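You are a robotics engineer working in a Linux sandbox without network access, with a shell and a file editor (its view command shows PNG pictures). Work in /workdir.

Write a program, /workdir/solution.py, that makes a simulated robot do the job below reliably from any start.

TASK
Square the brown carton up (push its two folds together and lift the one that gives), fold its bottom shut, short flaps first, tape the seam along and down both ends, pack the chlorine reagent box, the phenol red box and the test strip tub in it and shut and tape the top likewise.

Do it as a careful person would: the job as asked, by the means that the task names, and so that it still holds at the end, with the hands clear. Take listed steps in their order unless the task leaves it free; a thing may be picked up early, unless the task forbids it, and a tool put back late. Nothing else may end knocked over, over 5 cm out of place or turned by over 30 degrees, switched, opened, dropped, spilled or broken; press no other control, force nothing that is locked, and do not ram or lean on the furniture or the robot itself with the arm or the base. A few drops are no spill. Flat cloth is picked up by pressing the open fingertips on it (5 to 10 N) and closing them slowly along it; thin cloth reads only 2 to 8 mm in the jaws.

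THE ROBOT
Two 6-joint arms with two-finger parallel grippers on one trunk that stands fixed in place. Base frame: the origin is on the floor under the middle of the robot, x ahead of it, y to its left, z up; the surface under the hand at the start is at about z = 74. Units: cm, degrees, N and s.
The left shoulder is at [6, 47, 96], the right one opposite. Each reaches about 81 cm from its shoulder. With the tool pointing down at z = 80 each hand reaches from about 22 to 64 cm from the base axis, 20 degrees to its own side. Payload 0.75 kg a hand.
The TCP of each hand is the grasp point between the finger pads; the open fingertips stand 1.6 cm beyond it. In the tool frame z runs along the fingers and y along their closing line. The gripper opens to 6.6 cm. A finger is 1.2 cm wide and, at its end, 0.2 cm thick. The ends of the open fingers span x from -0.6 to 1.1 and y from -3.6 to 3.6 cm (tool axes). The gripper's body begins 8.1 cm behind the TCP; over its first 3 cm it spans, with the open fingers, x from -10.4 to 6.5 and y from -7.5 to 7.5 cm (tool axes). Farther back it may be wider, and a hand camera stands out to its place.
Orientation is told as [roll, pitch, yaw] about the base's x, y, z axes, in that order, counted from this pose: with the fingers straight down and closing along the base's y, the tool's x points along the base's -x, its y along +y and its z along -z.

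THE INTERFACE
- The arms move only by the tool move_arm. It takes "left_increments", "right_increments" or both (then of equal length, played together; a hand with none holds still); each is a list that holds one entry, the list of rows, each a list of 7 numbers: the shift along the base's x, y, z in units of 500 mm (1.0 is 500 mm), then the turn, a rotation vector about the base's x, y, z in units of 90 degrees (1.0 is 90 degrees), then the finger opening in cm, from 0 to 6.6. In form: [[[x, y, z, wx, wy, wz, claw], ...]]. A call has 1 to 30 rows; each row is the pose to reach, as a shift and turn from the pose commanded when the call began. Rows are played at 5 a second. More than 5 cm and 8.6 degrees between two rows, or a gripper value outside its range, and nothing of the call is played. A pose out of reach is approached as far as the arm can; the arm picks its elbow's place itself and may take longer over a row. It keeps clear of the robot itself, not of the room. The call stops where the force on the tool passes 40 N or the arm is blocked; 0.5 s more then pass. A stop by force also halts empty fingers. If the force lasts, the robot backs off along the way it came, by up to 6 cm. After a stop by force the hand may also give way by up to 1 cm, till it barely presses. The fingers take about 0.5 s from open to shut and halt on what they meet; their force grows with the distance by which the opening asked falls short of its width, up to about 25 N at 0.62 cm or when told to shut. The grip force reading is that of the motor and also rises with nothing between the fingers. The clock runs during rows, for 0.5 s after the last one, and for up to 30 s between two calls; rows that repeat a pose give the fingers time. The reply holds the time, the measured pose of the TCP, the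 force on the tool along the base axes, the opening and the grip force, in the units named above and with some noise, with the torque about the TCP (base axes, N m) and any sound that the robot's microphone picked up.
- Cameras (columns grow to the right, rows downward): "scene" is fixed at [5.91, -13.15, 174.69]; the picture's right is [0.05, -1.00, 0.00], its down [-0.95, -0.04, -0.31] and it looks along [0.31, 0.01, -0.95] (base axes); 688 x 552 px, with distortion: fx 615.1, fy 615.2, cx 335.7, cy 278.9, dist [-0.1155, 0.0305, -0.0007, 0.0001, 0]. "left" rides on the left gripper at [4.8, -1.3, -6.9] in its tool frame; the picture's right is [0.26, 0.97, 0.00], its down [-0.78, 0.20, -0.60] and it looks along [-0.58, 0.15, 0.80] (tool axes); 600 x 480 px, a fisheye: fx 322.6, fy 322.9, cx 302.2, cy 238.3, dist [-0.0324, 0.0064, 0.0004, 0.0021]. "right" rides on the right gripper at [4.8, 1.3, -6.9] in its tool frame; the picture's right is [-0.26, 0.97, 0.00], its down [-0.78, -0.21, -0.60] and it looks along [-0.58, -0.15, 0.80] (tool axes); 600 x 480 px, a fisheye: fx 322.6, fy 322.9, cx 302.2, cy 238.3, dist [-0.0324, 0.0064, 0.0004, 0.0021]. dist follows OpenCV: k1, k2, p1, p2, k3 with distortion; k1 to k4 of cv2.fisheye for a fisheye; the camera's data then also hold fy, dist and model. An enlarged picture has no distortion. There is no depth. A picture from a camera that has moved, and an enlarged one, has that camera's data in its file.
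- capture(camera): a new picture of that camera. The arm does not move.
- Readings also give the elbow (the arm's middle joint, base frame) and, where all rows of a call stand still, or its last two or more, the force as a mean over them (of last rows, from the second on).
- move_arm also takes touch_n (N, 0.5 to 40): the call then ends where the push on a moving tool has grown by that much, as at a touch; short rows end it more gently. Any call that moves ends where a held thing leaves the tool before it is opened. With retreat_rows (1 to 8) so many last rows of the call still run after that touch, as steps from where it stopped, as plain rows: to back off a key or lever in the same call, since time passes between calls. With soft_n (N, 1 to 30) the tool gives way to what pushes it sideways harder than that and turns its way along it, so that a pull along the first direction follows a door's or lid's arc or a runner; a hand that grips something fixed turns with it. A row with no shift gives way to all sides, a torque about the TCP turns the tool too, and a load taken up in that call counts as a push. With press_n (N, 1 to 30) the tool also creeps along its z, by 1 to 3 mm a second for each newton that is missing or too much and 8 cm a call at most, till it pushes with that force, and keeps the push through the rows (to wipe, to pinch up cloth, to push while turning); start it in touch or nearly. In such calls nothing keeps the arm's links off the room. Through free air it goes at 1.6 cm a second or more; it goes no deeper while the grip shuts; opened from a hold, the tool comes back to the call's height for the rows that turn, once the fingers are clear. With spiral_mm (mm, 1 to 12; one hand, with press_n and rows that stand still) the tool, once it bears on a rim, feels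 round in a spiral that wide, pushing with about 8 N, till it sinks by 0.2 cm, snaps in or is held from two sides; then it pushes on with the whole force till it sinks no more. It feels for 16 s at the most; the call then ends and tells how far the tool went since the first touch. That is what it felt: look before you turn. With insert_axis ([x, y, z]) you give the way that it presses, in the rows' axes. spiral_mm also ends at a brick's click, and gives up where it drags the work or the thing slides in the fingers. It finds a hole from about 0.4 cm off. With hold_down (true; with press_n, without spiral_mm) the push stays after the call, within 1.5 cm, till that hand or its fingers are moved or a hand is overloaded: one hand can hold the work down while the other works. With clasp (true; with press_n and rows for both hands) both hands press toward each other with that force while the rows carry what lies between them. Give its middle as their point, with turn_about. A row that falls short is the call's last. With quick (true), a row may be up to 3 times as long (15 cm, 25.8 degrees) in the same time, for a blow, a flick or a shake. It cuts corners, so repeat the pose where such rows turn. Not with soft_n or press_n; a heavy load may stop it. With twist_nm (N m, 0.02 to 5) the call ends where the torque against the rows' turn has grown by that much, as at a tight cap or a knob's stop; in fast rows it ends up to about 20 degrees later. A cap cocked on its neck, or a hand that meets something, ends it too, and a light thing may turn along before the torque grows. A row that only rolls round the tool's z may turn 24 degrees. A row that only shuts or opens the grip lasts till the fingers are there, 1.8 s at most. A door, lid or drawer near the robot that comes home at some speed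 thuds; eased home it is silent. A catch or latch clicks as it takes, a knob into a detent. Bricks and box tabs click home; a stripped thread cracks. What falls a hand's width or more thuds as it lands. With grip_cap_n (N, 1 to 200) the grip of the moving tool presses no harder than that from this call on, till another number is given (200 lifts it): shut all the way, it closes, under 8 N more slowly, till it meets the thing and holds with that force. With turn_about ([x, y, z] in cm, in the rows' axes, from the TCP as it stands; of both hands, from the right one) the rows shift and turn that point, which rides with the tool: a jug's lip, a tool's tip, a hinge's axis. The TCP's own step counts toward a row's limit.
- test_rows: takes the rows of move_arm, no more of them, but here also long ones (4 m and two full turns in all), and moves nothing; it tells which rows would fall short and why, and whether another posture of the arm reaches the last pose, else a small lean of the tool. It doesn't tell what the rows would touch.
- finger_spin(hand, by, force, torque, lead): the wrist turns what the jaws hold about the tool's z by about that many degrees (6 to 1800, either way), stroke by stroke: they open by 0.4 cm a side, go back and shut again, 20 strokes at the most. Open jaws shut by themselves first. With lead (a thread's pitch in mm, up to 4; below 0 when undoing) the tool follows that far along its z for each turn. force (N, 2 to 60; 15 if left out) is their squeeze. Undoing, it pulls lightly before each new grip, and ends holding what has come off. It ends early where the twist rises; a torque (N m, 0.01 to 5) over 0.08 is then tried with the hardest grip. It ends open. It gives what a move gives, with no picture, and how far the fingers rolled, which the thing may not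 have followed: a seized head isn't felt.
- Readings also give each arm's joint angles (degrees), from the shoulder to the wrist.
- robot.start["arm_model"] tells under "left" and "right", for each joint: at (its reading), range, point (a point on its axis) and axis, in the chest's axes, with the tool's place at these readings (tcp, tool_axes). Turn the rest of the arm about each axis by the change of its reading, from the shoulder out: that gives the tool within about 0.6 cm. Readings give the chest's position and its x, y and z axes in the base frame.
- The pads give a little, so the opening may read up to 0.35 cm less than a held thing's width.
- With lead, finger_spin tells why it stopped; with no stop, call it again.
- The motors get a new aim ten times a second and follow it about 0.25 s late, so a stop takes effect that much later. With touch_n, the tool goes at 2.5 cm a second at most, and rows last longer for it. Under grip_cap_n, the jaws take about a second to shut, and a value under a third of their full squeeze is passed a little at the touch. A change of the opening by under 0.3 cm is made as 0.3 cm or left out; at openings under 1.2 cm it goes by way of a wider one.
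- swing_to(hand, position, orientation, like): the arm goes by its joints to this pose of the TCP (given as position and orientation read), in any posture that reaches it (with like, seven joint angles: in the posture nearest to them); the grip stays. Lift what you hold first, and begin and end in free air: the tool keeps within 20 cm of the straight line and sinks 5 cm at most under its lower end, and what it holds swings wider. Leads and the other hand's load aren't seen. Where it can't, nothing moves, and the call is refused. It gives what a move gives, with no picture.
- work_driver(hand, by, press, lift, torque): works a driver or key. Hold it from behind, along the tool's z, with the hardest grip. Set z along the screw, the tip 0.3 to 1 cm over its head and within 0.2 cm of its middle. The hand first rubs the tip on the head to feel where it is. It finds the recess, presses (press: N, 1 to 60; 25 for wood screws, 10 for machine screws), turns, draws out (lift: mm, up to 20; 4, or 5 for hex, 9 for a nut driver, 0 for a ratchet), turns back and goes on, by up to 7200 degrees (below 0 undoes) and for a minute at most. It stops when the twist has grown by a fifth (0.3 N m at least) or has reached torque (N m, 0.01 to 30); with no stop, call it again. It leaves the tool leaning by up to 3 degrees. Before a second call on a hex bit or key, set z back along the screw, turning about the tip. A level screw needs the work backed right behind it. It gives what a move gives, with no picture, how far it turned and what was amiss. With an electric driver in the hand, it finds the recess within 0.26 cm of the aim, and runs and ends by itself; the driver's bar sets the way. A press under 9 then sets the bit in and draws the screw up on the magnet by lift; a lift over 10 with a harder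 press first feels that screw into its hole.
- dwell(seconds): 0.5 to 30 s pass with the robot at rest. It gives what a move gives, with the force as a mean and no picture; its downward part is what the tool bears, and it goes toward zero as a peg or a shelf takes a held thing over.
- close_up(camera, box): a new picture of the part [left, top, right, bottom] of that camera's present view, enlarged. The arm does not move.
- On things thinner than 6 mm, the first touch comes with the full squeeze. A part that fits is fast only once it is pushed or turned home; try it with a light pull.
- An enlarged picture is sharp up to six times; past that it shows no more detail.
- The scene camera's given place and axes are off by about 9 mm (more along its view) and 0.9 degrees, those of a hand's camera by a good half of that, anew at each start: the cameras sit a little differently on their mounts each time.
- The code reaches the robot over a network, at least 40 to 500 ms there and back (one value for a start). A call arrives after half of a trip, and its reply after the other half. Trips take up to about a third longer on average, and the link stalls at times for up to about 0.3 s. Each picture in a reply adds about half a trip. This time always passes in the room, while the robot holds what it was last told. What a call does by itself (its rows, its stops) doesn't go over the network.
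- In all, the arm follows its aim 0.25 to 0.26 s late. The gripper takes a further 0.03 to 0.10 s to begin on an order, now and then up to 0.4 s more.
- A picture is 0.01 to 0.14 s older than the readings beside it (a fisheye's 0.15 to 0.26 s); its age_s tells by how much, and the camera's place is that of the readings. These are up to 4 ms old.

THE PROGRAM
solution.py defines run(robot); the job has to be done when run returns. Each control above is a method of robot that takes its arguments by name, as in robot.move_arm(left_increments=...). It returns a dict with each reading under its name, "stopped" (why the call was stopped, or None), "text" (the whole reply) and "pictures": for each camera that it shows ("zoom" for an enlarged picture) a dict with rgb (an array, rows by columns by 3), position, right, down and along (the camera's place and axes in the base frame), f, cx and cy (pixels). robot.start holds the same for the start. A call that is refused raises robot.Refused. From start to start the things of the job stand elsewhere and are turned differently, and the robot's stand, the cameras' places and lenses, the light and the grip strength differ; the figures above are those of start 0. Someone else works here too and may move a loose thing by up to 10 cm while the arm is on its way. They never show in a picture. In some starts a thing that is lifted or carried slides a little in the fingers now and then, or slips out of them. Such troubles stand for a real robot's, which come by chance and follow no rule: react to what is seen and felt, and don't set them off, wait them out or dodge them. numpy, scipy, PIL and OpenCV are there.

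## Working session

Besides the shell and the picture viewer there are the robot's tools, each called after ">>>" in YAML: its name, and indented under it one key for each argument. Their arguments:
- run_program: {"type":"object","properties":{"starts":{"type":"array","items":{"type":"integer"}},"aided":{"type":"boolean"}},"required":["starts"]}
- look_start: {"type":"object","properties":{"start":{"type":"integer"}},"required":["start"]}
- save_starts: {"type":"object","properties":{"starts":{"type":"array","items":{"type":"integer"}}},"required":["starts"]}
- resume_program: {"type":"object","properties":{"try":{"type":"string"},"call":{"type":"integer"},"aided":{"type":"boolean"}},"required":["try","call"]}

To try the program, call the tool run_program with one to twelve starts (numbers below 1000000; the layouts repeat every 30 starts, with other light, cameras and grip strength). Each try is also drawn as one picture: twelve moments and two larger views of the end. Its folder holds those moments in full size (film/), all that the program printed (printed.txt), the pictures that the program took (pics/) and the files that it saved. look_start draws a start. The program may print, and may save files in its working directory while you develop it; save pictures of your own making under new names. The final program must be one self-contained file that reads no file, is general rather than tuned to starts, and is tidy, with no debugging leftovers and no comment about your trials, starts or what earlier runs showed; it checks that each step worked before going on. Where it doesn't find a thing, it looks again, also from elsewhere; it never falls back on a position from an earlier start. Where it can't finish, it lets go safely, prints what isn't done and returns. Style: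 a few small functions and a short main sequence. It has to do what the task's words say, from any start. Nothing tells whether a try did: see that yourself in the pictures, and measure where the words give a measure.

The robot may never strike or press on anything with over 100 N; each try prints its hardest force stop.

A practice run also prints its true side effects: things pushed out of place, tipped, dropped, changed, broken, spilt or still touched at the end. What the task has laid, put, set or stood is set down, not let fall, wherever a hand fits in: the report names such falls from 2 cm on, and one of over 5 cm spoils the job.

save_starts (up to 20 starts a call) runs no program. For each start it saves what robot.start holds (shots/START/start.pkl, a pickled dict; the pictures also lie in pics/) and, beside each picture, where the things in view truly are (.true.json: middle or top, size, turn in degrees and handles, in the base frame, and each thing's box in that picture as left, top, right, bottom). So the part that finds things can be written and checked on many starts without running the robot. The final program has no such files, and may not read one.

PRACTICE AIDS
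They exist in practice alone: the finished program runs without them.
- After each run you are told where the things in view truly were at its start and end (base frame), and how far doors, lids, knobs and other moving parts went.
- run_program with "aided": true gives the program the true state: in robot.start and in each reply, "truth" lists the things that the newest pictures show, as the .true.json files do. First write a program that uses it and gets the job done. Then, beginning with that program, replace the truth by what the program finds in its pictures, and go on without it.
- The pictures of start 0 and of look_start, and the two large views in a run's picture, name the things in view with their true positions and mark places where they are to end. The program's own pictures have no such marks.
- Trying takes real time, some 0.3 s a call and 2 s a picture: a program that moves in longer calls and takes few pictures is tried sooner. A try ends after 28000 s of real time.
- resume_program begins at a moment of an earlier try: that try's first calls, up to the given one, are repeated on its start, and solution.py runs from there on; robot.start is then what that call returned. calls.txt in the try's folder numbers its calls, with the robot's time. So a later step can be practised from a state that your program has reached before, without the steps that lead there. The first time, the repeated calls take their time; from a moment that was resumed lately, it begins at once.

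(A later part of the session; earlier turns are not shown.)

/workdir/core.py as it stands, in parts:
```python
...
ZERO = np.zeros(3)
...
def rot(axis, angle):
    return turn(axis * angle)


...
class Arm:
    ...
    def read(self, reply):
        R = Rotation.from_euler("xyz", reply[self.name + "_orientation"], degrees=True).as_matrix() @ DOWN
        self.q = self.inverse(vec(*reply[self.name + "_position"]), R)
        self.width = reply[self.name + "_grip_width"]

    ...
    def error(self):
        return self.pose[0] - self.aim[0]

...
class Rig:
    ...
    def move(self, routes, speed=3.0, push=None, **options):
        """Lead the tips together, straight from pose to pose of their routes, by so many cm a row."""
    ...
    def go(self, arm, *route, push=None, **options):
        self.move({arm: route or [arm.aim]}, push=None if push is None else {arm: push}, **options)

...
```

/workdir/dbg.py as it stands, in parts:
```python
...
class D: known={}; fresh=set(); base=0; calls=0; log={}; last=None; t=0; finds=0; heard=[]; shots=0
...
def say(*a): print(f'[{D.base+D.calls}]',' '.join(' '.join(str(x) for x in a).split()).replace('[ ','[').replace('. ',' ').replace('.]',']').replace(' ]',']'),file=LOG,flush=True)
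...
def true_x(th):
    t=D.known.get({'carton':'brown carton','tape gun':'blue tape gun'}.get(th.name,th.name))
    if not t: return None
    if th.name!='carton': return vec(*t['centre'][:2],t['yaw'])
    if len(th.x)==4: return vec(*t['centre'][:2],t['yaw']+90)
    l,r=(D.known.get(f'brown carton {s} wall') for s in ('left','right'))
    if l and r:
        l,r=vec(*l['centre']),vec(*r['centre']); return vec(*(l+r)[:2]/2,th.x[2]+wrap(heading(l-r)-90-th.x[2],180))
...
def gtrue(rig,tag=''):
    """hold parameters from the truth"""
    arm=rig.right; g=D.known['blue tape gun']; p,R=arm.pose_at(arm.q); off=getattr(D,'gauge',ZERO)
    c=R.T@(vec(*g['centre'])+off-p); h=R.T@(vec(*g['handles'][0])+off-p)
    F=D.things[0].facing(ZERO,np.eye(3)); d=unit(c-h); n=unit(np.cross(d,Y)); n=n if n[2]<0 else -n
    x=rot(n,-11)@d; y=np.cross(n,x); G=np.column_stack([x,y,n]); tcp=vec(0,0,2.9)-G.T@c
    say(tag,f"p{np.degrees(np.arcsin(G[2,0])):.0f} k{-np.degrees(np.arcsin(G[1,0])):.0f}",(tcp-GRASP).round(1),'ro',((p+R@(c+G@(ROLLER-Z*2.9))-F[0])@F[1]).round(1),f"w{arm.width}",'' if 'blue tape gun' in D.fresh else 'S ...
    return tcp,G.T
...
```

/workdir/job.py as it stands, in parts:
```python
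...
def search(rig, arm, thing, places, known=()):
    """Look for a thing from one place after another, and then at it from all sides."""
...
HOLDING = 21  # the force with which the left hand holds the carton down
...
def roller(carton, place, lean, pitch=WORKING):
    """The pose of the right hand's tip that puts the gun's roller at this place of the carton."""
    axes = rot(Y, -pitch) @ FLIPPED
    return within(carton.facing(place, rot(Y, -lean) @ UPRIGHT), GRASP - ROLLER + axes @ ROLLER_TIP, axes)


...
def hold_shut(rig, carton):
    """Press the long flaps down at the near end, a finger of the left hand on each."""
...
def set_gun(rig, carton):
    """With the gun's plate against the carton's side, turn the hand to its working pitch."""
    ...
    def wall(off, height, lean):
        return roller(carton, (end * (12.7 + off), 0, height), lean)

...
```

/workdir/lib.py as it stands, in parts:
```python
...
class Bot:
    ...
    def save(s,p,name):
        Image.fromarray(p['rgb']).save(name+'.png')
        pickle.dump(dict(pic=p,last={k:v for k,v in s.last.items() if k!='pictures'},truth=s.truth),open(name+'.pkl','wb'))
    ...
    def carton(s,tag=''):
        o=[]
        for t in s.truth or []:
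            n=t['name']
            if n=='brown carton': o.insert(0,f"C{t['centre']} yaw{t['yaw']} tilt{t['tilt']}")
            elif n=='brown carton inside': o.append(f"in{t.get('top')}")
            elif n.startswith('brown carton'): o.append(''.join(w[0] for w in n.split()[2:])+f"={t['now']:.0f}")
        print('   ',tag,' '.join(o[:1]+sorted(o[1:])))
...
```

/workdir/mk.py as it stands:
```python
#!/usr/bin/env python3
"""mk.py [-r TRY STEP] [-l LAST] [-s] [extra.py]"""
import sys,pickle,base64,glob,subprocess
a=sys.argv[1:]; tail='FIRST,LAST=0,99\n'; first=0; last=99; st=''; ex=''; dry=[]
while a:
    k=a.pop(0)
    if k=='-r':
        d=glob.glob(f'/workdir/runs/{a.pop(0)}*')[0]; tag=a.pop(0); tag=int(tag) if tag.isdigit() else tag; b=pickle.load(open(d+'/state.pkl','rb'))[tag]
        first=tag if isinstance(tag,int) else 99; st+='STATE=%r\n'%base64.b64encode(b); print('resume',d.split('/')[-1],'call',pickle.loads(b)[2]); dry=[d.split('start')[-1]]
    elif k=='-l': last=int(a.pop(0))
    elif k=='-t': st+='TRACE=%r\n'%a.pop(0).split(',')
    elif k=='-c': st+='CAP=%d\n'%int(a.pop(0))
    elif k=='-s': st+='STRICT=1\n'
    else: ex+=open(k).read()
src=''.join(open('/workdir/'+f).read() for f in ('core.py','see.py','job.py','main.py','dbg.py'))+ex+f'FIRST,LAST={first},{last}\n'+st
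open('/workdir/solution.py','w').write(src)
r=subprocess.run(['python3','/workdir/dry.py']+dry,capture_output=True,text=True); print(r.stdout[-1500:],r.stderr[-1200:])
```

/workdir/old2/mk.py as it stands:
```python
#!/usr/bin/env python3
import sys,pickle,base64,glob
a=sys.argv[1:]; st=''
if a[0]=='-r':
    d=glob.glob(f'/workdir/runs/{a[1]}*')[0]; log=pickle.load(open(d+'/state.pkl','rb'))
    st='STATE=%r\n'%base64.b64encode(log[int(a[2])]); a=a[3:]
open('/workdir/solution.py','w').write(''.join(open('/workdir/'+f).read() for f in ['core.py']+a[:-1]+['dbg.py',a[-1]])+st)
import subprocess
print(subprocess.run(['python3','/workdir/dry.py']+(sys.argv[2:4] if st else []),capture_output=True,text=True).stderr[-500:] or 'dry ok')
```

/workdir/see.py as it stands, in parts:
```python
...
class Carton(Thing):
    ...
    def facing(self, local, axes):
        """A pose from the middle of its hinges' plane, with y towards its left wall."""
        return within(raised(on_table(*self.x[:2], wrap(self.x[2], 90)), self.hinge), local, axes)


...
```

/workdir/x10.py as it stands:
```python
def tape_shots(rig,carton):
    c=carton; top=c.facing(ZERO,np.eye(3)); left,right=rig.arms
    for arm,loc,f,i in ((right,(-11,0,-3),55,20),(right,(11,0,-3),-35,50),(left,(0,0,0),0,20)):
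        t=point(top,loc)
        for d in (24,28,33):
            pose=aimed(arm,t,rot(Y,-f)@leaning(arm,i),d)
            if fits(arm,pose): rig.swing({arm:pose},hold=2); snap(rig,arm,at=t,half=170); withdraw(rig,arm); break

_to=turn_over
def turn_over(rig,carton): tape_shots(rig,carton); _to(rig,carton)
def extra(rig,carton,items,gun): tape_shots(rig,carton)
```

View /workdir/v/m.jpg

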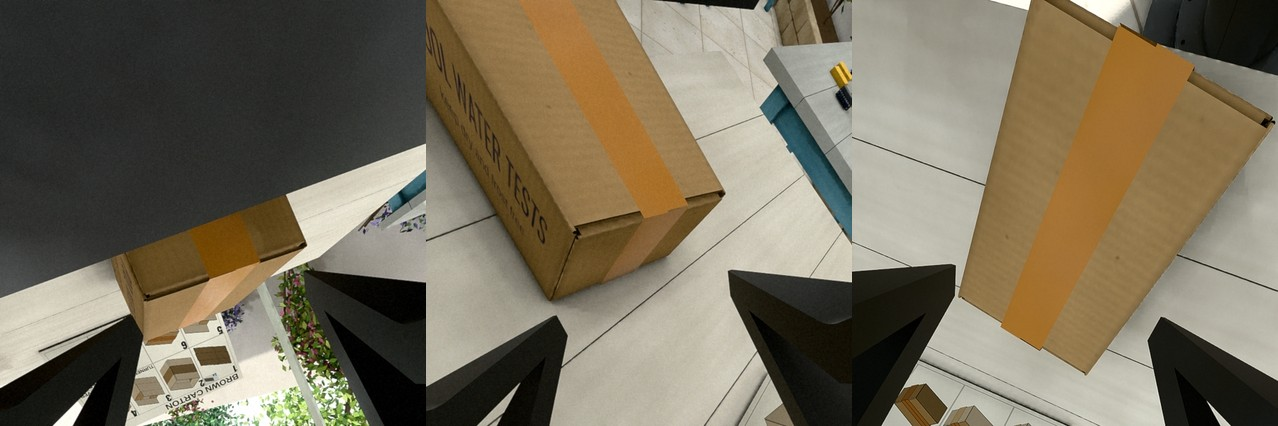

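```bash
cd /workdir; for r in runs/114_* runs/113_start{2,3,7} runs/119* runs/120*; do echo -n "${r#runs/}: "; grep -E "rip|snap|== 7|== 14" $r/log.txt | grep -E "'(rip|snap)|== (7|14)" | sed -E "s/^\[[0-9]+\] //; s/^== (7|14).*/\n    /; s/^go\(right, wall\(-depth.*\| \[(-?)[0-9].*(\['.*)/roll\1\2/; s/^move\(\{right: \[wall\(-depth.*\| \[(-?)[0-9].*(\['.*)/press\1\2/; s/^move\(\{right: \[wall\(0.3.*\| \[(-?)[0-9].*(\['.*)/rel\1\2/; s/^go\(right, seam\(([-0-9.]+),.*(\['.*)/seam\1\2/; s/^go\(right, roller.*(\['.*)/leave\1/;s/^go\(right, wall\((1|off).*(\['.*)/appr\2/; s/rip/r/g; s/snap/S/g; s/[',]//g; s/ //g" | tr '\n' ' '; echo; done | cut -c1-330
```

```text
114_start11:   roll[r] seam1[rrrrr] seam-10.8[rrr] press-[r] roll-[r] leave[S] 
114_start13:   roll[rr] seam1[rrr] seam-10.8[rrr] press-[r] roll-[r] leave[S]   press[r] seam1[Srrrr] seam-10.8[rrr] press-[r] roll-[rSr] leave[S] 
114_start16:   rel[r] seam1[rrr] seam-10.8[rrrr] press-[r] roll-[r] leave[S] roll[r] seam1[Sr] seam-10.8[rrrr] appr[r] leave[S] 
114_start19:   roll[rr] seam1[rrr] seam-10.8[rrr] press-[r] roll-[r] leave[S]   press[r] seam1[Srrr] seam-10.8[rrr] press-[r] roll-[Sr] leave[S] 
114_start25:   roll[r] seam1[rrrr] seam-10.8[rrrr] press-[Sr] leave[S]   press[r] roll[rSrr] seam1[rrr] seam-10.8[rrrr] appr[r] leave[S] 
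114_start28:   roll[rr] seam1[rrr] seam-10.8[rrr] press-[r] roll-[r] leave[S]   press[r] roll[rSr] rel[r] seam1[rrrr] seam-10.8[rrr] press-[r] roll-[rSr] leave[S] 
114_start3:   roll[rr] seam1[rrrr] seam-10.8[rrrr] press-[r] roll-[r] leave[S]   press[r] roll[Srr] seam1[rrrr] seam-10.8[rrr] press-[r] roll-[rSr] leave[S] 
114_start7:   roll[r] seam1[rrr] seam-10.8[rrr] press-[r] roll-[r] leave[S]   press[r] roll[rSr] seam1[rrrr] seam-10.8[rrrr] press-[r] roll-[Sr] leave[S] 
113_start2:   roll[r] rel[r] seam1[rrrr] seam-10.8[rrrr] press-[r] leave[S]   press[r] seam1[Srrr] seam-10.8[rrrr] press-[r] roll-[Sr] leave[S] 
113_start3:   roll[rr] seam1[rrrr] seam-10.8[rrr] press-[r] roll-[r] leave[S] 
113_start7:   roll[r] seam1[rrr] seam-10.8[rrr] press-[r] roll-[r] leave[S] 
119_start7:   roll[r] seam1[rrr] seam-10.8[rrrr] press-[r] leave[S] 
120_start25:   press[r] roll[rSrr] seam1[rrr] seam-10.8[rrrr] appr[r] press-[r] roll-[rSr] leave[S] 
```

```bash
cd /workdir; cat > an54.py <<'E'
import re,glob,sys
for f in sorted(glob.glob('runs/1[0-9][0-9]_*/log.txt')):
    if int(f[5:8])<int(sys.argv[1]): continue
    L=open(f).read().split('\n'); side='?'
    for i,l in enumerate(L):
        if l.startswith('[') and '== 7' in l: side='B'
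        if '== 14' in l: side='T'
        if 'move({right: [wall(-depth' in l and re.search(r'\| \[[0-9]',l) and i+2<len(L):
            o=''
            for m in L[i-1:i+3]:
                g=re.search(r'e\[(\S+) .*T(\S+) F(\d+) C\[(\S+) .* p(\d+) k(\S+) .* ro \[(\S+) (\S+) (\S+)\] w(\S+)(.*)',m)
                if g: o+=f"| T{float(g[2]):5.2f} e{float(g[1]):4.1f} p{g[5]} k{g[6]:>2} w{g[10]:4} z{g[9]:>4} {g[11].replace('rip','r').replace('snap','S').replace(chr(39),'').replace(', ','').strip():6}"
            print(f[5:-8].replace('start',''),side,o)
E
python3 an54.py 109
```

```text
110_0 B | T-0.13 e 0.0 p40 k-1 w2.2  z-5.2       | T-0.85 e-0.6 p40 k 9 w2.45 z-6.1       | T-0.63 e-0.8 p40 k 9 w2.45 z-0.9       | T-0.03 e-0.1 p48 k-0 w2.2  z-0.8       
110_0 B | T-0.14 e 0.1 p47 k-0 w2.2  z-5.9       | T-1.05 e-0.1 p46 k 8 w2.41 z-6.5       | T-0.74 e-0.7 p45 k 8 w2.45 z-1.5 [r]   | T 0.02 e-0.3 p46 k-0 w2.2  z-1.2       
113_2 B | T-0.11 e-0.1 p39 k-1 w2.18 z  -5       | T-1.05 e-0.8 p39 k 9 w2.46 z-5.9       | T-0.75 e-1.0 p38 k 9 w2.46 z-0.9       | T 0.05 e-0.2 p47 k 0 w2.21 z-0.7       
113_2 B | T-0.11 e-0.2 p48 k-0 w2.18 z-5.6       | T-0.91 e-1.1 p45 k10 w2.52 z-6.5       | T-0.72 e-1.3 p45 k10 w2.52 z-1.3 [r]   | T 0.13 e-0.5 p48 k 0 w2.18 z-0.9 [r]   
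113_2 T | T-0.10 e 0.0 p38 k-1 w2.18 z-4.8       | T-0.96 e-0.8 p38 k 9 w2.46 z-5.9 [r]   | T-0.59 e-1.0 p38 k 9 w2.46 z-0.8       | T 0.06 e-0.1 p48 k-0 w2.21 z-0.6       
113_3 B | T-0.22 e 0.2 p40 k-1 w2.18 z-5.1       | T-0.90 e 0.2 p40 k 5 w2.33 z-5.9       | T-1.00 e-0.3 p40 k 6 w2.35 z-0.8 [rr]  | T-0.08 e-0.1 p41 k-1 w2.2  z-0.7       
113_7 B | T-0.12 e 0.4 p38 k-1 w2.2  z-5.2       | T-0.93 e-0.4 p38 k 8 w2.42 z-6.2       | T-0.88 e-0.6 p39 k 8 w2.42 z-0.8 [r]   | T-0.04 e 0.0 p45 k-0 w2.2  z  -1       
114_11 B | T-0.16 e 0.2 p39 k-1 w2.19 z-5.5       | T-0.88 e-0.1 p40 k 6 w2.32 z-6.2       | T-0.75 e-0.5 p39 k 6 w2.32 z-1.2 [r]   | T-0.06 e-0.1 p41 k-1 w2.19 z-0.8       
114_13 B | T-0.15 e 0.1 p41 k-1 w2.17 z  -5       | T-1.13 e 0.2 p41 k 6 w2.35 z-5.8       | T-0.85 e-0.1 p40 k 6 w2.37 z-0.6 [rr]  | T-0.06 e-0.1 p43 k-1 w2.19 z-0.4       
114_13 T | T-0.13 e 0.2 p38 k-2 w2.17 z-5.1       | T-1.02 e 0.2 p39 k 7 w2.37 z-6.1       | T-1.13 e 0.1 p39 k 6 w2.37 z-1.2       | T 0.01 e-0.0 p41 k-1 w2.19 z-0.6       
114_13 T | T-0.12 e-0.0 p41 k-1 w2.17 z-5.6       | T-1.07 e-0.4 p41 k 8 w2.42 z-6.6 [r]   | T-0.88 e-0.6 p40 k 8 w2.42 z-1.6       | T 0.02 e-0.3 p44 k-0 w2.17 z-1.1       
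114_16 B | T-0.13 e 0.1 p38 k-1 w2.16 z-4.8       | T-0.96 e-0.1 p38 k 8 w2.38 z-5.8       | T-0.80 e-0.5 p39 k 8 w2.38 z-0.8       | T-0.03 e-0.2 p41 k 1 w2.18 z-0.4 [r]   
114_16 B | T-0.16 e 0.3 p41 k-0 w2.18 z-5.3       | T-0.18 e-3.0 p43 k 0 w2.18 z-5.9       | T 0.30 e-3.9 p43 k 0 w2.18 z-0.8       | T 0.01 e 0.0 p43 k-0 w2.18 z-0.5       
114_16 B | T-0.13 e 0.0 p43 k-0 w2.18 z-5.5       | T-0.31 e-3.8 p43 k 0 w2.18 z-5.8       | T 0.13 e-4.1 p43 k-0 w2.18 z-0.8       | T-0.02 e 0.1 p43 k-0 w2.18 z-0.7       
114_16 B | T-0.09 e 0.1 p43 k 0 w2.18 z-5.6       | T-0.13 e-3.8 p43 k 0 w2.18 z-5.9       | T-0.06 e-4.1 p43 k 0 w2.18 z  -1       | T 0.04 e-0.0 p43 k-0 w2.18 z-0.5       
114_16 B | T-0.13 e 0.3 p40 k-1 w2.18 z-4.8       | T-1.05 e-0.1 p40 k 8 w2.4  z-5.7       | T-0.83 e-0.5 p40 k 8 w2.4  z-0.6       | T-0.02 e-0.1 p43 k-0 w2.18 z-0.3       
114_16 B | T-0.10 e 0.1 p43 k-0 w2.18 z-5.4       | T-1.01 e-0.5 p43 k 9 w2.4  z-6.3       | T-0.81 e-1.0 p44 k 9 w2.42 z  -1       | T-0.02 e-0.2 p48 k 1 w2.18 z-0.9       
114_16 B | T-0.08 e 0.1 p48 k 0 w2.16 z-5.8       | T-1.14 e-0.6 p47 k 8 w2.35 z-6.7       | T-0.92 e-1.0 p47 k 8 w2.38 z-1.5 [r]   | T 0.07 e-0.1 p47 k 1 w2.16 z-1.2       
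114_19 B | T-0.19 e-0.0 p39 k-1 w2.19 z-4.9       | T-0.80 e-0.6 p39 k 8 w2.44 z-5.9       | T-0.55 e-0.8 p39 k 8 w2.44 z-0.9 [rr]  | T 0.20 e-0.2 p46 k-0 w2.19 z-0.7       
114_19 T | T-0.13 e 0.1 p38 k-0 w2.19 z-4.9       | T-0.77 e-0.9 p38 k 9 w2.46 z  -6 [r]   | T-0.48 e-1.1 p38 k 9 w2.46 z-1.1       | T 0.05 e 0.0 p47 k-0 w2.19 z-0.9       
114_25 B | T-0.18 e 0.1 p40 k 1 w2.19 z  -5       | T-0.76 e-0.8 p40 k 9 w2.4  z  -6       | T-0.47 e-1.1 p40 k 9 w2.4  z-0.4 [r]   | T 0.02 e-0.3 p47 k 1 w2.19 z-0.6       
114_25 T | T-0.09 e 0.1 p39 k 0 w2.19 z-5.1       | T-0.75 e-0.6 p40 k 7 w2.38 z-5.9       | T-0.67 e-0.7 p40 k 8 w2.38 z-0.9       | T 0.02 e 0.0 p46 k 0 w2.19 z-0.6       
114_25 T | T-0.06 e 0.0 p47 k-0 w2.19 z-5.4       | T-1.13 e-0.8 p46 k 8 w2.38 z-6.3 [r]   | T-0.69 e-1.1 p46 k 9 w2.4  z-1.3 [rSrr]| T-0.03 e-0.1 p46 k 1 w2.21 z-0.8       
114_28 B | T-0.15 e 0.3 p39 k-1 w2.19 z-5.2       | T-0.92 e 0.1 p39 k 7 w2.35 z-6.2       | T-0.68 e-0.2 p39 k 7 w2.35 z  -1 [rr]  | T-0.08 e-0.1 p43 k 0 w2.19 z-0.9       
114_28 T | T-0.13 e 0.2 p38 k-1 w2.19 z-5.4       | T-0.86 e 0.3 p38 k 6 w2.32 z-6.1       | T-0.96 e 0.1 p39 k 6 w2.35 z-1.3       | T-0.03 e 0.2 p41 k-1 w2.19 z-0.8       
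114_28 T | T-0.12 e 0.2 p41 k-0 w2.19 z-5.7       | T-1.53 e 0.4 p41 k 6 w2.35 z-6.5 [r]   | T-0.98 e 0.2 p41 k 6 w2.35 z-1.7 [rSr] | T 0.02 e 0.1 p43 k-0 w2.16 z  -1 [r]   
114_3 B | T-0.20 e 0.1 p39 k-1 w2.18 z-4.9       | T-0.82 e 0.1 p39 k 5 w2.31 z-5.7       | T-0.78 e-0.4 p40 k 6 w2.31 z-0.7 [rr]  | T-0.08 e-0.0 p42 k-1 w2.2  z-0.6       
114_3 T | T-0.21 e 0.1 p39 k-1 w2.18 z-4.8       | T-0.96 e 0.0 p40 k 6 w2.33 z-5.6 [r]   | T-0.83 e-0.2 p39 k 6 w2.33 z-0.8 [Srr] | T-0.04 e-0.1 p42 k-1 w2.2  z-0.4       
114_7 B | T-0.15 e 0.2 p39 k-1 w2.2  z-5.1       | T-0.95 e-0.3 p40 k 7 w2.42 z-6.1       | T-0.94 e-0.6 p39 k 7 w2.42 z-0.9 [r]   | T-0.04 e-0.1 p46 k-0 w2.2  z-0.6       
114_7 T | T-0.14 e 0.2 p38 k-1 w2.2  z  -5       | T-0.90 e-0.5 p38 k 7 w2.38 z-5.9 [r]   | T-0.75 e-0.7 p38 k 8 w2.38 z-1.1 [rSr] | T 0.04 e-0.1 p45 k-1 w2.2  z-0.8       
119_7 B | T-0.10 e 0.0 p40 k-1 w2.17 z-4.9       | T-0.86 e-0.6 p40 k 8 w2.42 z  -6       | T-0.74 e-1.1 p40 k 8 w2.42 z-0.8 [r]   | T 0.08 e-0.3 p48 k 0 w2.2  z-0.6       
120_25 T | T-0.07 e 0.2 p39 k 0 w2.19 z-5.5       | T-0.78 e-0.8 p39 k 8 w2.38 z-6.4       | T-0.54 e-1.0 p39 k 8 w2.38 z-1.1       | T 0.21 e-0.1 p46 k 1 w2.19 z  -1       
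120_25 T | T-0.14 e 0.1 p46 k 0 w2.19 z  -6       | T-0.99 e-0.6 p46 k 8 w2.37 z-6.7 [r]   | T-0.79 e-1.0 p44 k 9 w2.38 z-1.5 [rSrr]| T 0.29 e-0.1 p45 k 2 w2.19 z-1.3       
```

```bash
cd /workdir; cat > x13.py <<'E'
def lay_strip(rig,carton,gun):
    left,right=rig.arms
    hold_shut(rig,carton); set_gun(rig,carton)
    F=carton.facing(ZERO,np.eye(3)); out=F[1][:,0]
    for tw,h in ((0,-2),(7,-2),(-7,-2),(0,-2),(14,-2)):
        def wall(off):
            p,R=roller(carton,(12.7+off,0,h),0); return p,rot(Z,tw)@R
        rig.go(right,wall(2),speed=1,hold=1); D.heard.clear(); say('twist',tw)
        for f in (2,3.5,5,6.5,8,9.5,11):
            rips=rig.rips
            rig.move({right:[wall(-0.28*f)],left:[left.aim]},push={right:-out*f,left:out*3*f/8-Z*HOLDING},speed=0.5,hold=2)
            gtrue(rig,f"f{f} e{(right.error@F[1]).round(1)} T{D.last['right_ft_torque']} C{(true_x(carton)-carton.x[:3]+D.gauge).round(1)}")
            if rig.rips>rips: break
        rig.move({right:[wall(0.3),wall(7)],left:[left.aim]},push={right:ZERO,left:-Z*HOLDING},speed=0.5,hold=2)
        gtrue(rig,'off')
    raise SystemExit
E
python3 mk.py -r 114_start25 14 -c 200 x13.py
```

```text
resume 114_start25 call 661
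25 dry ['[661] == 14 tape the top t=0']
 Traceback (most recent call last):
  File "/workdir/dry.py", line 45, in <module>
    with contextlib.redirect_stdout(o): g['run'](Mock())
                                        ~~~~~~~~^^^^^^^^
  File "/workdir/solution.py", line 1579, in run
    attempt(rig,step,*args)
    ~~~~~~~^^^^^^^^^^^^^^^^
  File "/workdir/solution.py", line 1455, in attempt
    return step(rig, *things)
  File "/workdir/solution.py", line 1360, in tape
    lay_strip(rig, carton, gun)
    ~~~~~~~~~^^^^^^^^^^^^^^^^^^
  File "/workdir/solution.py", line 1625, in lay_strip
    gtrue(rig,f"f{f} e{(right.error@F[1]).round(1)} T{D.last['right_ft_torque']} C{(true_x(carton)-carton.x[:3]+D.gauge).round(1)}")
                                                                                                                ^^^^^^^
AttributeError: type object 'D' has no attribute 'gauge'
```

>>> resume_program:
  try: "114_start25"
  call: 661
  aided: true

```text
start 25: the program ran to its end; ended at 1377 s after 91 calls; force stops 0; side effects: none; picture: runs/121_start25/film.png
truly, at the start (base frame, cm): brown carton middle [44.2, -10.9, 74.2], turned -81.0 degrees; chlorine reagent box middle [30.1, 6.3, 75.7], turned 69.0 degrees; brown carton inside top [39.8, -11.6, 81.8], turned -81.0 degrees; phenol red box middle [43.1, 17.0, 75.5], turned 9.0 degrees; test strip tub middle [53.7, 19.9, 76.2], turned 125.0 degrees; brown carton back bottom flap middle [37.8, -27.1, 75.1], turned to 0.0 degrees (shut 90.0, open 0.0); brown carton front bottom flap middle [35.5, -12.3, 74.2], turned to 0.0 degrees (shut 90.0, open 0.0); brown carton back wall middle [46.6, -25.7, 75.1], turned to 178.0 degrees (shut 90.0, open 0.0); brown carton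 left bottom flap middle [35.3, -8.8, 74.8], turned to 0.0 degrees (shut 90.0, open 0.0); brown carton left wall middle [43.7, -7.4, 74.8], turned to 2.0 degrees (shut 90.0, open 0.0); brown carton back top flap middle [55.4, -24.3, 75.1], turned to 0.0 degrees (shut 90.0, open 0.0); brown carton front top flap middle [53.0, -9.5, 74.2], turned to 0.0 degrees (shut 90.0, open 0.0); brown carton left top flap middle [52.1, -6.1, 74.8], turned to 0.0 degrees (shut 90.0, open 0.0)
truly, at the end (base frame, cm): chlorine reagent box middle [44.6, -7.5, 76.4], turned -106.0 degrees; brown carton inside top [36.5, -6.9, 74.8], turned -12.0 degrees; phenol red box middle [34.0, -4.6, 76.1], turned -101.0 degrees; test strip tub middle [38.8, -5.1, 76.8], turned -154.0 degrees; blue tape gun middle [57.2, -55.9, 76.9], turned 26.0 degrees; brown carton left top flap middle [29.3, -5.3, 84.1], turned to 87.9 degrees (shut 90.0, open 0.0); brown carton back top flap middle [35.7, -11.4, 86.6], turned to 53.2 degrees (shut 90.0, open 0.0); brown carton front top flap middle [37.4, -2.4, 86.6], turned to 53.1 degrees (shut 90.0, open 0.0); brown carton left wall middle [25.6, -4.6, 79.2], turned to 89.3 degrees (shut 90.0, open 0.0); brown carton right top flap middle [43.7, -8.5, 84.1], turned to 87.7 degrees (shut 90.0, open 0.0); brown carton back wall middle [35.0, -14.4, 79.2], turned to 90.7 degrees (shut 90.0, open 0.0); brown carton back bottom flap middle [35.8, -10.7, 74.2], turned to 90.0 degrees (shut 90.0, open 0.0); brown carton front bottom flap middle [37.3, -3.1, 74.2], turned to 90.0 degrees (shut 90.0, open 0.0); brown carton right wall middle [47.5, -9.2, 79.2], turned to 89.3 degrees (shut 90.0, open 0.0); brown carton right bottom flap middle [43.7, -8.5,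 74.5], turned to 89.7 degrees (shut 90.0, open 0.0)
truly, parts that move: brown carton back bottom flap turns from 90 (shut) to 0 (open) degrees: 0 at the start, 0 to 90 on the way, 90 at the end; brown carton front bottom flap turns from 90 (shut) to 0 (open) degrees: 0 at the start, 0 to 90 on the way, 90 at the end; brown carton back wall turns from 90 (shut) to 0 (open) degrees: 178 at the start, 90.7 to 178 on the way, 90.7 at the end; brown carton left bottom flap turns from 90 (shut) to 0 (open) degrees: 0 at the start, 0 to 0 on the way, 0 at the end; brown carton left wall turns from 90 (shut) to 0 (open) degrees: 2 at the start, 2 to 89.3 on the way, 89.3 at the end; brown carton back top flap turns from 90 (shut) to 0 (open) degrees: 0 at the start, 0 to 90.4 on the way, 53.2 at the end; brown carton front top flap turns from 90 (shut) to 0 (open) degrees: 0 at the start, 0 to 90.1 on the way, 53.1 at the end; brown carton left top flap turns from 90 (shut) to 0 (open) degrees: 0 at the start, 0 to 90.6 on the way, 87.9 at the end
```

```bash
cd /workdir; grep -v find runs/121_start25/log.txt | cut -c1-170
```

```text
[661] == 14 tape the top t=1205
[708] twist 0
[709] f2 e[0.2 -0.2 -0.4] T[-0.11, -0.29, 0.05] C[-0.1 0.2 -0.3] p39 k-0 [-0 -0.2 -0.4] ro [12.6 -1.5 -2.3] w2.19
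[710] f3.5 e[0.5 -0.3 -0.3] T[-0.06, -0.54, 0.05] C[-0.1 0.2 -0.3] p40 k1 [-0.1 -0.2 -0.4] ro [12.7 -1.5 -2.4] w2.19
[711] f5 e[0.2 -0.3 -0.4] T[-0.31, -0.58, 0.23] C[-0.1 0.2 -0.3] p40 k3 [-0.1 -0.2 -0.4] ro [12.7 -1.4 -2.6] w2.24
[712] f6.5 e[-0.3 0 -0.4] T[-0.24, -0.93, -0.02] C[-0.1 0.2 -0.3] p39 k6 [-0.1 -0.2 -0.4] ro [12.7 -1.1 -2.7] w2.3 ['rip']
[713] off p44 k0 [-0.3 -0.1 -0.5] ro [13.2 0.2 -2.5] w2.19
[714] twist 7
[715] f2 e[0.4 -0.3 -0.4] T[-0.22, -0.28, 0.13] C[-0.1 0.2 -0.3] p45 k0 [-0.3 -0.2 -0.6] ro [12.7 0.1 -2.7] w2.19
[716] f3.5 e[0.5 -0.4 -0.3] T[-0.2, -0.49, 0.15] C[-0.1 0.2 -0.3] p45 k2 [-0.3 -0.2 -0.5] ro [12.9 0.1 -2.7] w2.21
[717] f5 e[0.2 -0.2 -0.3] T[-0.21, -0.58, 0.2] C[-0.1 0.2 -0.3] p44 k3 [-0.4 -0.2 -0.5] ro [12.8 0.1 -2.8] w2.26
[718] f6.5 e[-0.2 0.1 -0.3] T[-0.28, -0.7, 0.21] C[-0.1 0.2 -0.3] p43 k6 [-0.4 -0.1 -0.5] ro [12.8 0.2 -2.9] w2.32
[719] f8 e[-1.2 0.3 -0.4] T[-0.23, -0.69, 0.25] C[-0.1 0.2 -0.3] p42 k10 [-0.5 -0.2 -0.4] ro [12.7 0.4 -3.2] w2.43
[720] f9.5 e[-1.2 0.3 -0.4] T[-0.24, -0.91, 0.19] C[-0.2 0.3 -0.5] p41 k11 [-0.4 -0.3 -0.4] ro [12.7 0.4 -3.1] w2.46
[721] f11 e[-1.2 0.4 -0.4] T[-0.2, -1.07, 0.15] C[-0.2 0.3 -0.5] p41 k12 [-0.5 -0.3 -0.4] ro [12.7 0.4 -3.1] w2.53
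[722] off p43 k1 [-0.7 -0.3 -0.7] ro [13.6 -0.4 -2.8] w2.18
[723] twist -7
[724] f2 e[0.1 -0.1 -0.4] T[-0.19, -0.17, 0.2] C[-0.2 0.3 -0.3] p43 k1 [-0.7 -0.2 -0.6] ro [12.7 -0.6 -3.1] w2.18
[725] f3.5 e[0.2 -0.2 -0.3] T[-0.26, -0.48, 0.26] C[-0.2 0.3 -0.3] p43 k2 [-0.8 -0.2 -0.6] ro [12.7 -0.6 -3.2] w2.21
[726] f5 e[-0.1 -0.1 -0.3] T[-0.19, -0.52, 0.27] C[-0.2 0.3 -0.3] p44 k4 [-0.8 -0.2 -0.7] ro [12.8 -0.3 -3.3] w2.22
[727] f6.5 e[-0.9 0.2 -0.5] T[-0.26, -0.57, 0.3] C[-0.2 0.3 -0.3] p44 k7 [-0.8 -0.2 -0.7] ro [12.6 0.1 -3.6] w2.32 ['rip']
[728] off p47 k2 [-0.9 -0.2 -0.8] ro [13.9 0.6 -3.1] w2.19
[729] twist 0
[730] f2 e[-0.4 -0 -0.4] T[-0.18, -0.02, 0.14] C[-0.2 0.3 -0.3] p47 k2 [-0.9 -0.3 -0.8] ro [12.7 1 -3.5] w2.18
[731] f3.5 e[0 -0.2 -0.4] T[-0.15, -0.27, 0.11] C[-0.2 0.3 -0.3] p47 k2 [-1 -0.2 -0.8] ro [12.7 0.6 -3.5] w2.18
[732] f5 e[-0.2 -0.1 -0.4] T[-0.31, -0.42, 0.14] C[-0.2 0.3 -0.3] p47 k4 [-1 -0.2 -0.8] ro [12.7 0.8 -3.7] w2.21
[733] f6.5 e[-0.8 0.1 -0.4] T[-0.32, -0.6, 0.16] C[-0.2 0.3 -0.3] p47 k7 [-1.1 -0.2 -0.8] ro [12.5 1.1 -3.8] w2.3
[734] f8 e[-0.5 0.1 -0.4] T[-0.28, -0.85, 0.13] C[-0.2 0.3 -0.3] p46 k8 [-1.1 -0.2 -0.8] ro [12.8 1 -3.8] w2.3
[735] f9.5 e[-0.9 0.2 -0.4] T[-0.22, -1.11, 0.15] C[-0.2 0.3 -0.3] p46 k9 [-1.1 -0.3 -0.8] ro [12.5 1 -3.8] w2.4
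[736] f11 e[-1.2 0.4 -0.4] T[-0.22, -1.25, 0.17] C[-0.2 0.3 -0.3] p44 k11 [-1.1 -0.4 -0.7] ro [12.6 0.9 -3.8] w2.53
[737] off p45 k5 [-1.3 -0.3 -0.8] ro [14.9 0.3 -3.6] w2.22 ['rip']
[738] twist 14
[739] f2 e[-1 0.2 -0.4] T[-0.15, 0.17, 0.16] C[-0.2 0.3 -0.3] p46 k5 [-1.3 -0.3 -0.9] ro [12.9 1.1 -4] w2.21
[740] f3.5 e[-0.7 0.1 -0.4] T[-0.18, -0.12, 0.16] C[-0.2 0.3 -0.3] p46 k4 [-1.3 -0.3 -1] ro [12.7 1 -3.9] w2.21
[741] f5 e[-0.6 -0.1 -0.4] T[-0.25, -0.39, 0.16] C[-0.2 0.3 -0.3] p46 k6 [-1.3 -0.3 -0.9] ro [12.8 0.9 -3.9] w2.22
[742] f6.5 e[-0.5 0.1 -0.3] T[-0.15, -0.89, -0.08] C[-0.2 0.3 -0.3] p45 k6 [-1.3 -0.3 -0.9] ro [12.6 1 -3.9] w2.26 ['rip']
[743] off p45 k5 [-1.3 -0.3 -0.9] ro [14.9 0.7 -3.5] w2.22
```

```bash
cd /workdir; ls runs/114_start13/film runs/121_start25/film; python3 -c "
from PIL import Image
import glob
for r in ('114_start13','121_start25'): print([Image.open(f).size for f in sorted(glob.glob(f'runs/{r}/film/*'))][-3:], Image.open(f'runs/{r}/film.png').size)"
```

```text
runs/114_start13/film:
00_0s.png
01_44s.png
02_98s.png
03_153s.png
04_215s.png
05_298s.png
06_467s.png
07_660s.png
08_815s.png
09_955s.png
10_1197s.png
11_1395s.png

runs/121_start25/film:
00_1205s.png
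01_1205s.png
02_1269s.png
03_1269s.png
04_1269s.png
05_1269s.png
06_1337s.png
07_1337s.png
08_1337s.png
09_1337s.png
10_1377s.png
11_1377s.png
[(640, 400), (640, 400), (640, 400)] (1280, 1000)
[(640, 400), (640, 400), (640, 400)] (1280, 1000)
```

```bash
cd /workdir; python3 -c "
from PIL import Image
W=Image.new('RGB',(1280,800))
for i,r in enumerate(('114_start13','114_start19')): W.paste(Image.open(f'runs/{r}/film.png').crop((0,600,1280,1000)),(0,400*i))
W.save('v/m.jpg',quality=92)"
```

```text
(no output)
```

View /workdir/v/m.jpg

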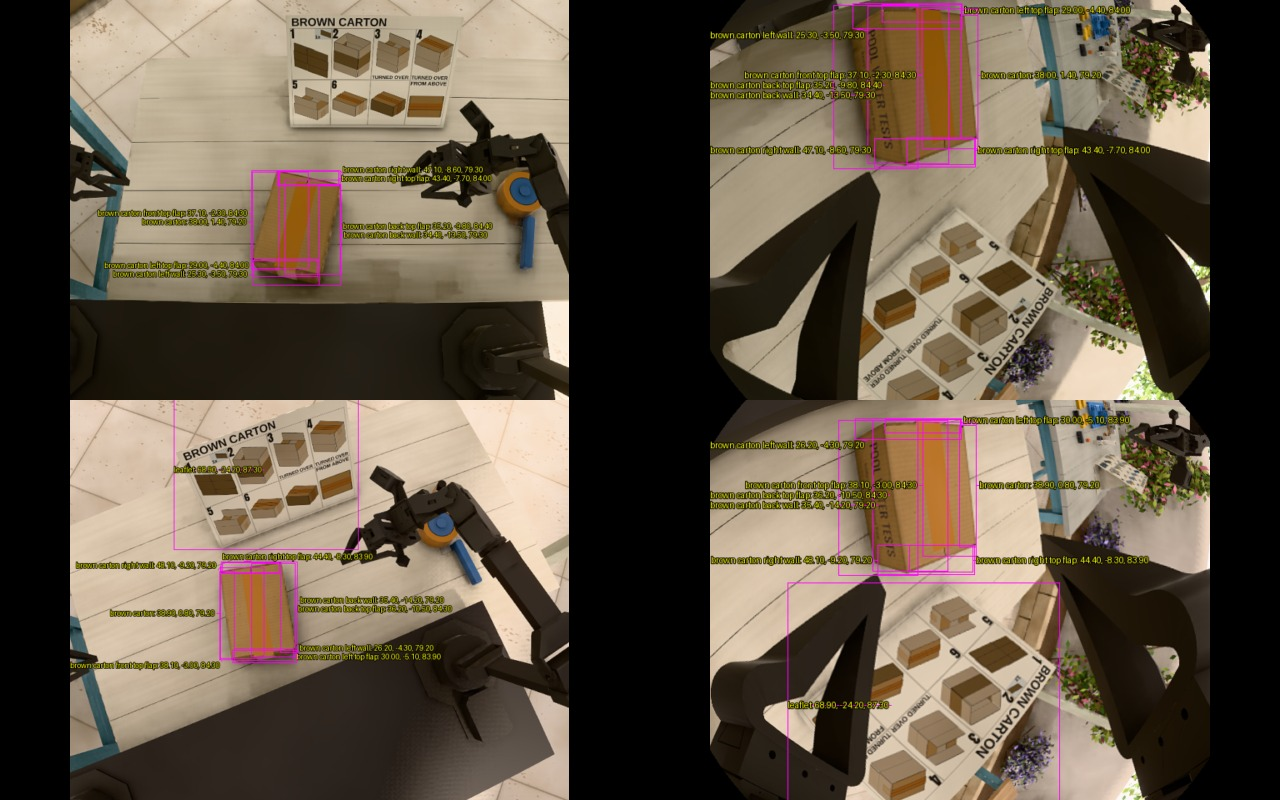

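```bash
cd /workdir; cat > x13.py <<'E'
_te=tape_end
def tape_end(rig,carton,end,start,finish):
    if end<0: return _te(rig,carton,end,start,(start[0]-0.2,start[1]))
    def wall(off,height,lean): return roller(carton,(end*(12.7+off),0,height),lean)
    (left, right), out = rig.arms, carton.facing(ZERO, np.eye(3))[1][:, 0] * end
    rig.go(right, wall(1.2, *start), speed=1, hold=1)
    for f in (9.5,3):
        rig.move({right:[wall(-0.28*f,*start)],left:[left.aim]},push={right:-out*f,left:out*3-Z*HOLDING},speed=0.5,hold=2)
    rig.go(right, wall(-0.28*f, *finish), speed=0.4, hold=1)
    rig.move({right: [wall(0.3, *finish)], left: [left.aim]}, push={right: ZERO, left: -Z * HOLDING}, speed=0.5)
E
python3 mk.py -r 114_start25 14 -c 200 x1.py x10.py x13.py
```

```text
resume 114_start25 call 661
25 dry ['[723] == end t=0']
 
```

>>> resume_program:
  try: "114_start25"
  call: 661
  aided: true

```text
start 25: the program ran to its end; ended at 1424 s after 107 calls; force stops 0; side effects: none; picture: runs/122_start25/film.png
truly, at the start (base frame, cm): brown carton middle [44.2, -10.9, 74.2], turned -81.0 degrees; chlorine reagent box middle [30.1, 6.3, 75.7], turned 69.0 degrees; brown carton inside top [39.8, -11.6, 81.8], turned -81.0 degrees; phenol red box middle [43.1, 17.0, 75.5], turned 9.0 degrees; test strip tub middle [53.7, 19.9, 76.2], turned 125.0 degrees; brown carton back bottom flap middle [37.8, -27.1, 75.1], turned to 0.0 degrees (shut 90.0, open 0.0); brown carton front bottom flap middle [35.5, -12.3, 74.2], turned to 0.0 degrees (shut 90.0, open 0.0); brown carton back wall middle [46.6, -25.7, 75.1], turned to 178.0 degrees (shut 90.0, open 0.0); brown carton left bottom flap middle [35.3, -8.8, 74.8], turned to 0.0 degrees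 (shut 90.0, open 0.0); brown carton left wall middle [43.7, -7.4, 74.8], turned to 2.0 degrees (shut 90.0, open 0.0); brown carton back top flap middle [55.4, -24.3, 75.1], turned to 0.0 degrees (shut 90.0, open 0.0); brown carton front top flap middle [53.0, -9.5, 74.2], turned to 0.0 degrees (shut 90.0, open 0.0); brown carton left top flap middle [52.1, -6.1, 74.8], turned to 0.0 degrees (shut 90.0, open 0.0)
truly, at the end (base frame, cm): brown carton middle [38.0, 0.8, 79.2], turned -11.0 degrees; brown carton back top flap middle [36.0, -10.6, 84.3], turned to 90.3 degrees (shut 90.0, open 0.0); brown carton back wall middle [35.3, -14.4, 79.2], turned to 90.7 degrees (shut 90.0, open 0.0); brown carton right top flap middle [43.9, -8.2, 83.9], turned to 90.0 degrees (shut 90.0, open 0.0); brown carton left top flap middle [29.4, -5.4, 83.9], turned to 90.0 degrees (shut 90.0, open 0.0); brown carton front top flap middle [37.3, -3.0, 84.3], turned to 90.3 degrees (shut 90.0, open 0.0); brown carton right wall middle [47.6, -8.9, 79.2], turned to 89.3 degrees (shut 90.0, open 0.0); brown carton left wall middle [25.6, -4.8, 79.2], turned to 89.3 degrees (shut 90.0, open 0.0)
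truly, parts that move: brown carton back bottom flap turns from 90 (shut) to 0 (open) degrees: 0 at the start, 0 to 90 on the way, 90 at the end; brown carton front bottom flap turns from 90 (shut) to 0 (open) degrees: 0 at the start, 0 to 90 on the way, 90 at the end; brown carton back wall turns from 90 (shut) to 0 (open) degrees: 178 at the start, 90.7 to 178 on the way, 90.7 at the end; brown carton left bottom flap turns from 90 (shut) to 0 (open) degrees: 0 at the start, 0 to 0 on the way, 0 at the end; brown carton left wall turns from 90 (shut) to 0 (open) degrees: 2 at the start, 2 to 89.3 on the way, 89.3 at the end; brown carton back top flap turns from 90 (shut) to 0 (open) degrees: 0 at the start, 0 to 90.4 on the way, 90.3 at the end; brown carton front top flap turns from 90 (shut) to 0 (open) degrees: 0 at the start, 0 to 90.3 on the way, 90.3 at the end; brown carton left top flap turns from 90 (shut) to 0 (open) degrees: 0 at the start, 0 to 90.9 on the way, 90 at the end
```

```bash
cd /workdir; grep -E 'seam\(|wall\(|roller\(carton, \(\|' runs/122_start25/log.txt | cut -c1-200; ./ms 122 'a*' 3
```

```text
[716] go(right, wall(1.2, *start| [14 -0.1 -5.1] e[0.1 -0.1 -0.1] T-0.17 F16 C[-0.1 0.2 -0.3] p39 k-0 [-0.1 -0.1 -0.5] ro [14.1 -1.4 -5.2] w2.19
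[717] move({right:[wall(-0.28*f,| [8.9 0.3 -5.4] e[-1.1 0.3 -0.4] T-0.98 F21 C[-0.1 0.2 -0.3] p38 k11 [-0.3 -0.1 -0.4] ro [12.5 -1 -6] w2.46 ['rip']
[718] move({right:[wall(-0.28*f,| [10.7 0.2 -5.2] e[-1.2 0.2 -0.2] T-0.16 F14 C[-0.1 0.2 -0.3] p42 k6 [-0.5 -0.1 -0.6] ro [12.6 -0.3 -6] w2.27
[719] go(right, wall(-0.28*f, *f| [11.1 0.2 -0.4] e[-0.7 0.2 -0.4] T0.09 F18 C[-0.1 0.2 -0.3] p44 k4 [-0.5 -0 -0.7] ro [12.7 0.4 -1.1] w2.22
[720] move({right: [wall(0.3, *f| [12.9 -0.1 -0.1] e[-0.1 -0.1 -0.1] T0.02 F15 C[-0.1 0.2 -0.3] p47 k2 [-0.6 -0.1 -0.8] ro [13.6 0.8 -0.7] w2.19
[721] go(right, seam(12.8, 2.6, | [9.2 -0 3.2] e[-0 -0 -0.5] T0.35 F16 C[-0.1 0.2 -0.3] p47 k1 [-0.7 -0.1 -0.8] ro [9.9 0.8 2.5] w2.19
[725] go(right, seam(1, top), sp| [1.8 -0.3 2.2] e[0.8 -0.3 -0.1] T0.1 F11 C[-0.1 0.3 -0.6] p43 k0 [-0.6 -0.2 -0.6] ro [2.2 -0.5 1.7] w2.18 ['snap, rip', 'rip, rip, rip']
[728] go(right, seam(-10.8, top)| [-10.2 -0.2 2.2] e[0.6 -0.2 -0.1] T0.06 F11 C[-0.1 0.3 -0.6] p43 k0 [-0.6 -0.1 -0.5] ro [-9.8 -0.3 1.7] w2.18 ['rip, rip, rip, rip']
[733] go(right, seam(-11, top + | [-11 -0.2 2.6] e[-0 -0.2 -0.3] T0.22 F9 C[-0.1 0.3 -0.6] p43 k0 [-0.6 -0.1 -0.5] ro [-10.8 -0.5 2] w2.18
[734] go(right, seam(-11.5, top | [-13.8 -0.1 2] e[-0.2 -0.1 -0.3] T0.53 F10 C[-0.1 0.3 -0.6] p43 k0 [-0.7 -0.2 -0.4] ro [-13 -0.1 1.9] w2.18
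[735] go(right, wall(off, *start| [-14.1 0 -1.5] e[-0.2 0 -0.1] T0.52 F1 C[-0.1 0.3 -0.6] p43 k-0 [-0.6 -0.2 -0.3] ro [-13.6 -0.1 -1.8] w2.18
[736] move({right: [wall(-depth,| [-11.9 -0 -1.5] e[0 -0 -0.1] T0.83 F15 C[-0.1 0.3 -0.6] p40 k-8 [-0.8 -0.2 -0.5] ro [-13.1 -1.1 -3.7] w2.35 ['rip']
[737] go(right, wall(-depth, *fi| [-11.9 0.1 -1.5] e[0 0.1 0.1] T1.04 F6 C[-0.1 0.3 -0.6] p39 k-8 [-0.8 -0.2 -0.4] ro [-13.2 -1.2 -3.7] w2.35
[738] move({right: [wall(0.3, *f| [-13.1 -0.2 -1.9] e[-0.1 -0.2 -0.3] T0.26 F7 C[-0.1 0.3 -0.6] p37 k-7 [-0.7 -0.1 -0.5] ro [-14.3 -2.2 -3.8] w2.34
[739] go(right, roller(carton, (| [-7.9 -18.1 5.6] e[0.1 -0.1 -0.4] T-0.07 F10 C[-0.1 0.3 -0.6] p38 k-6 [-0.9 0.1 -0.6] ro [-9.8 -20.1 4.8] w2.29 ['snap']
3
```

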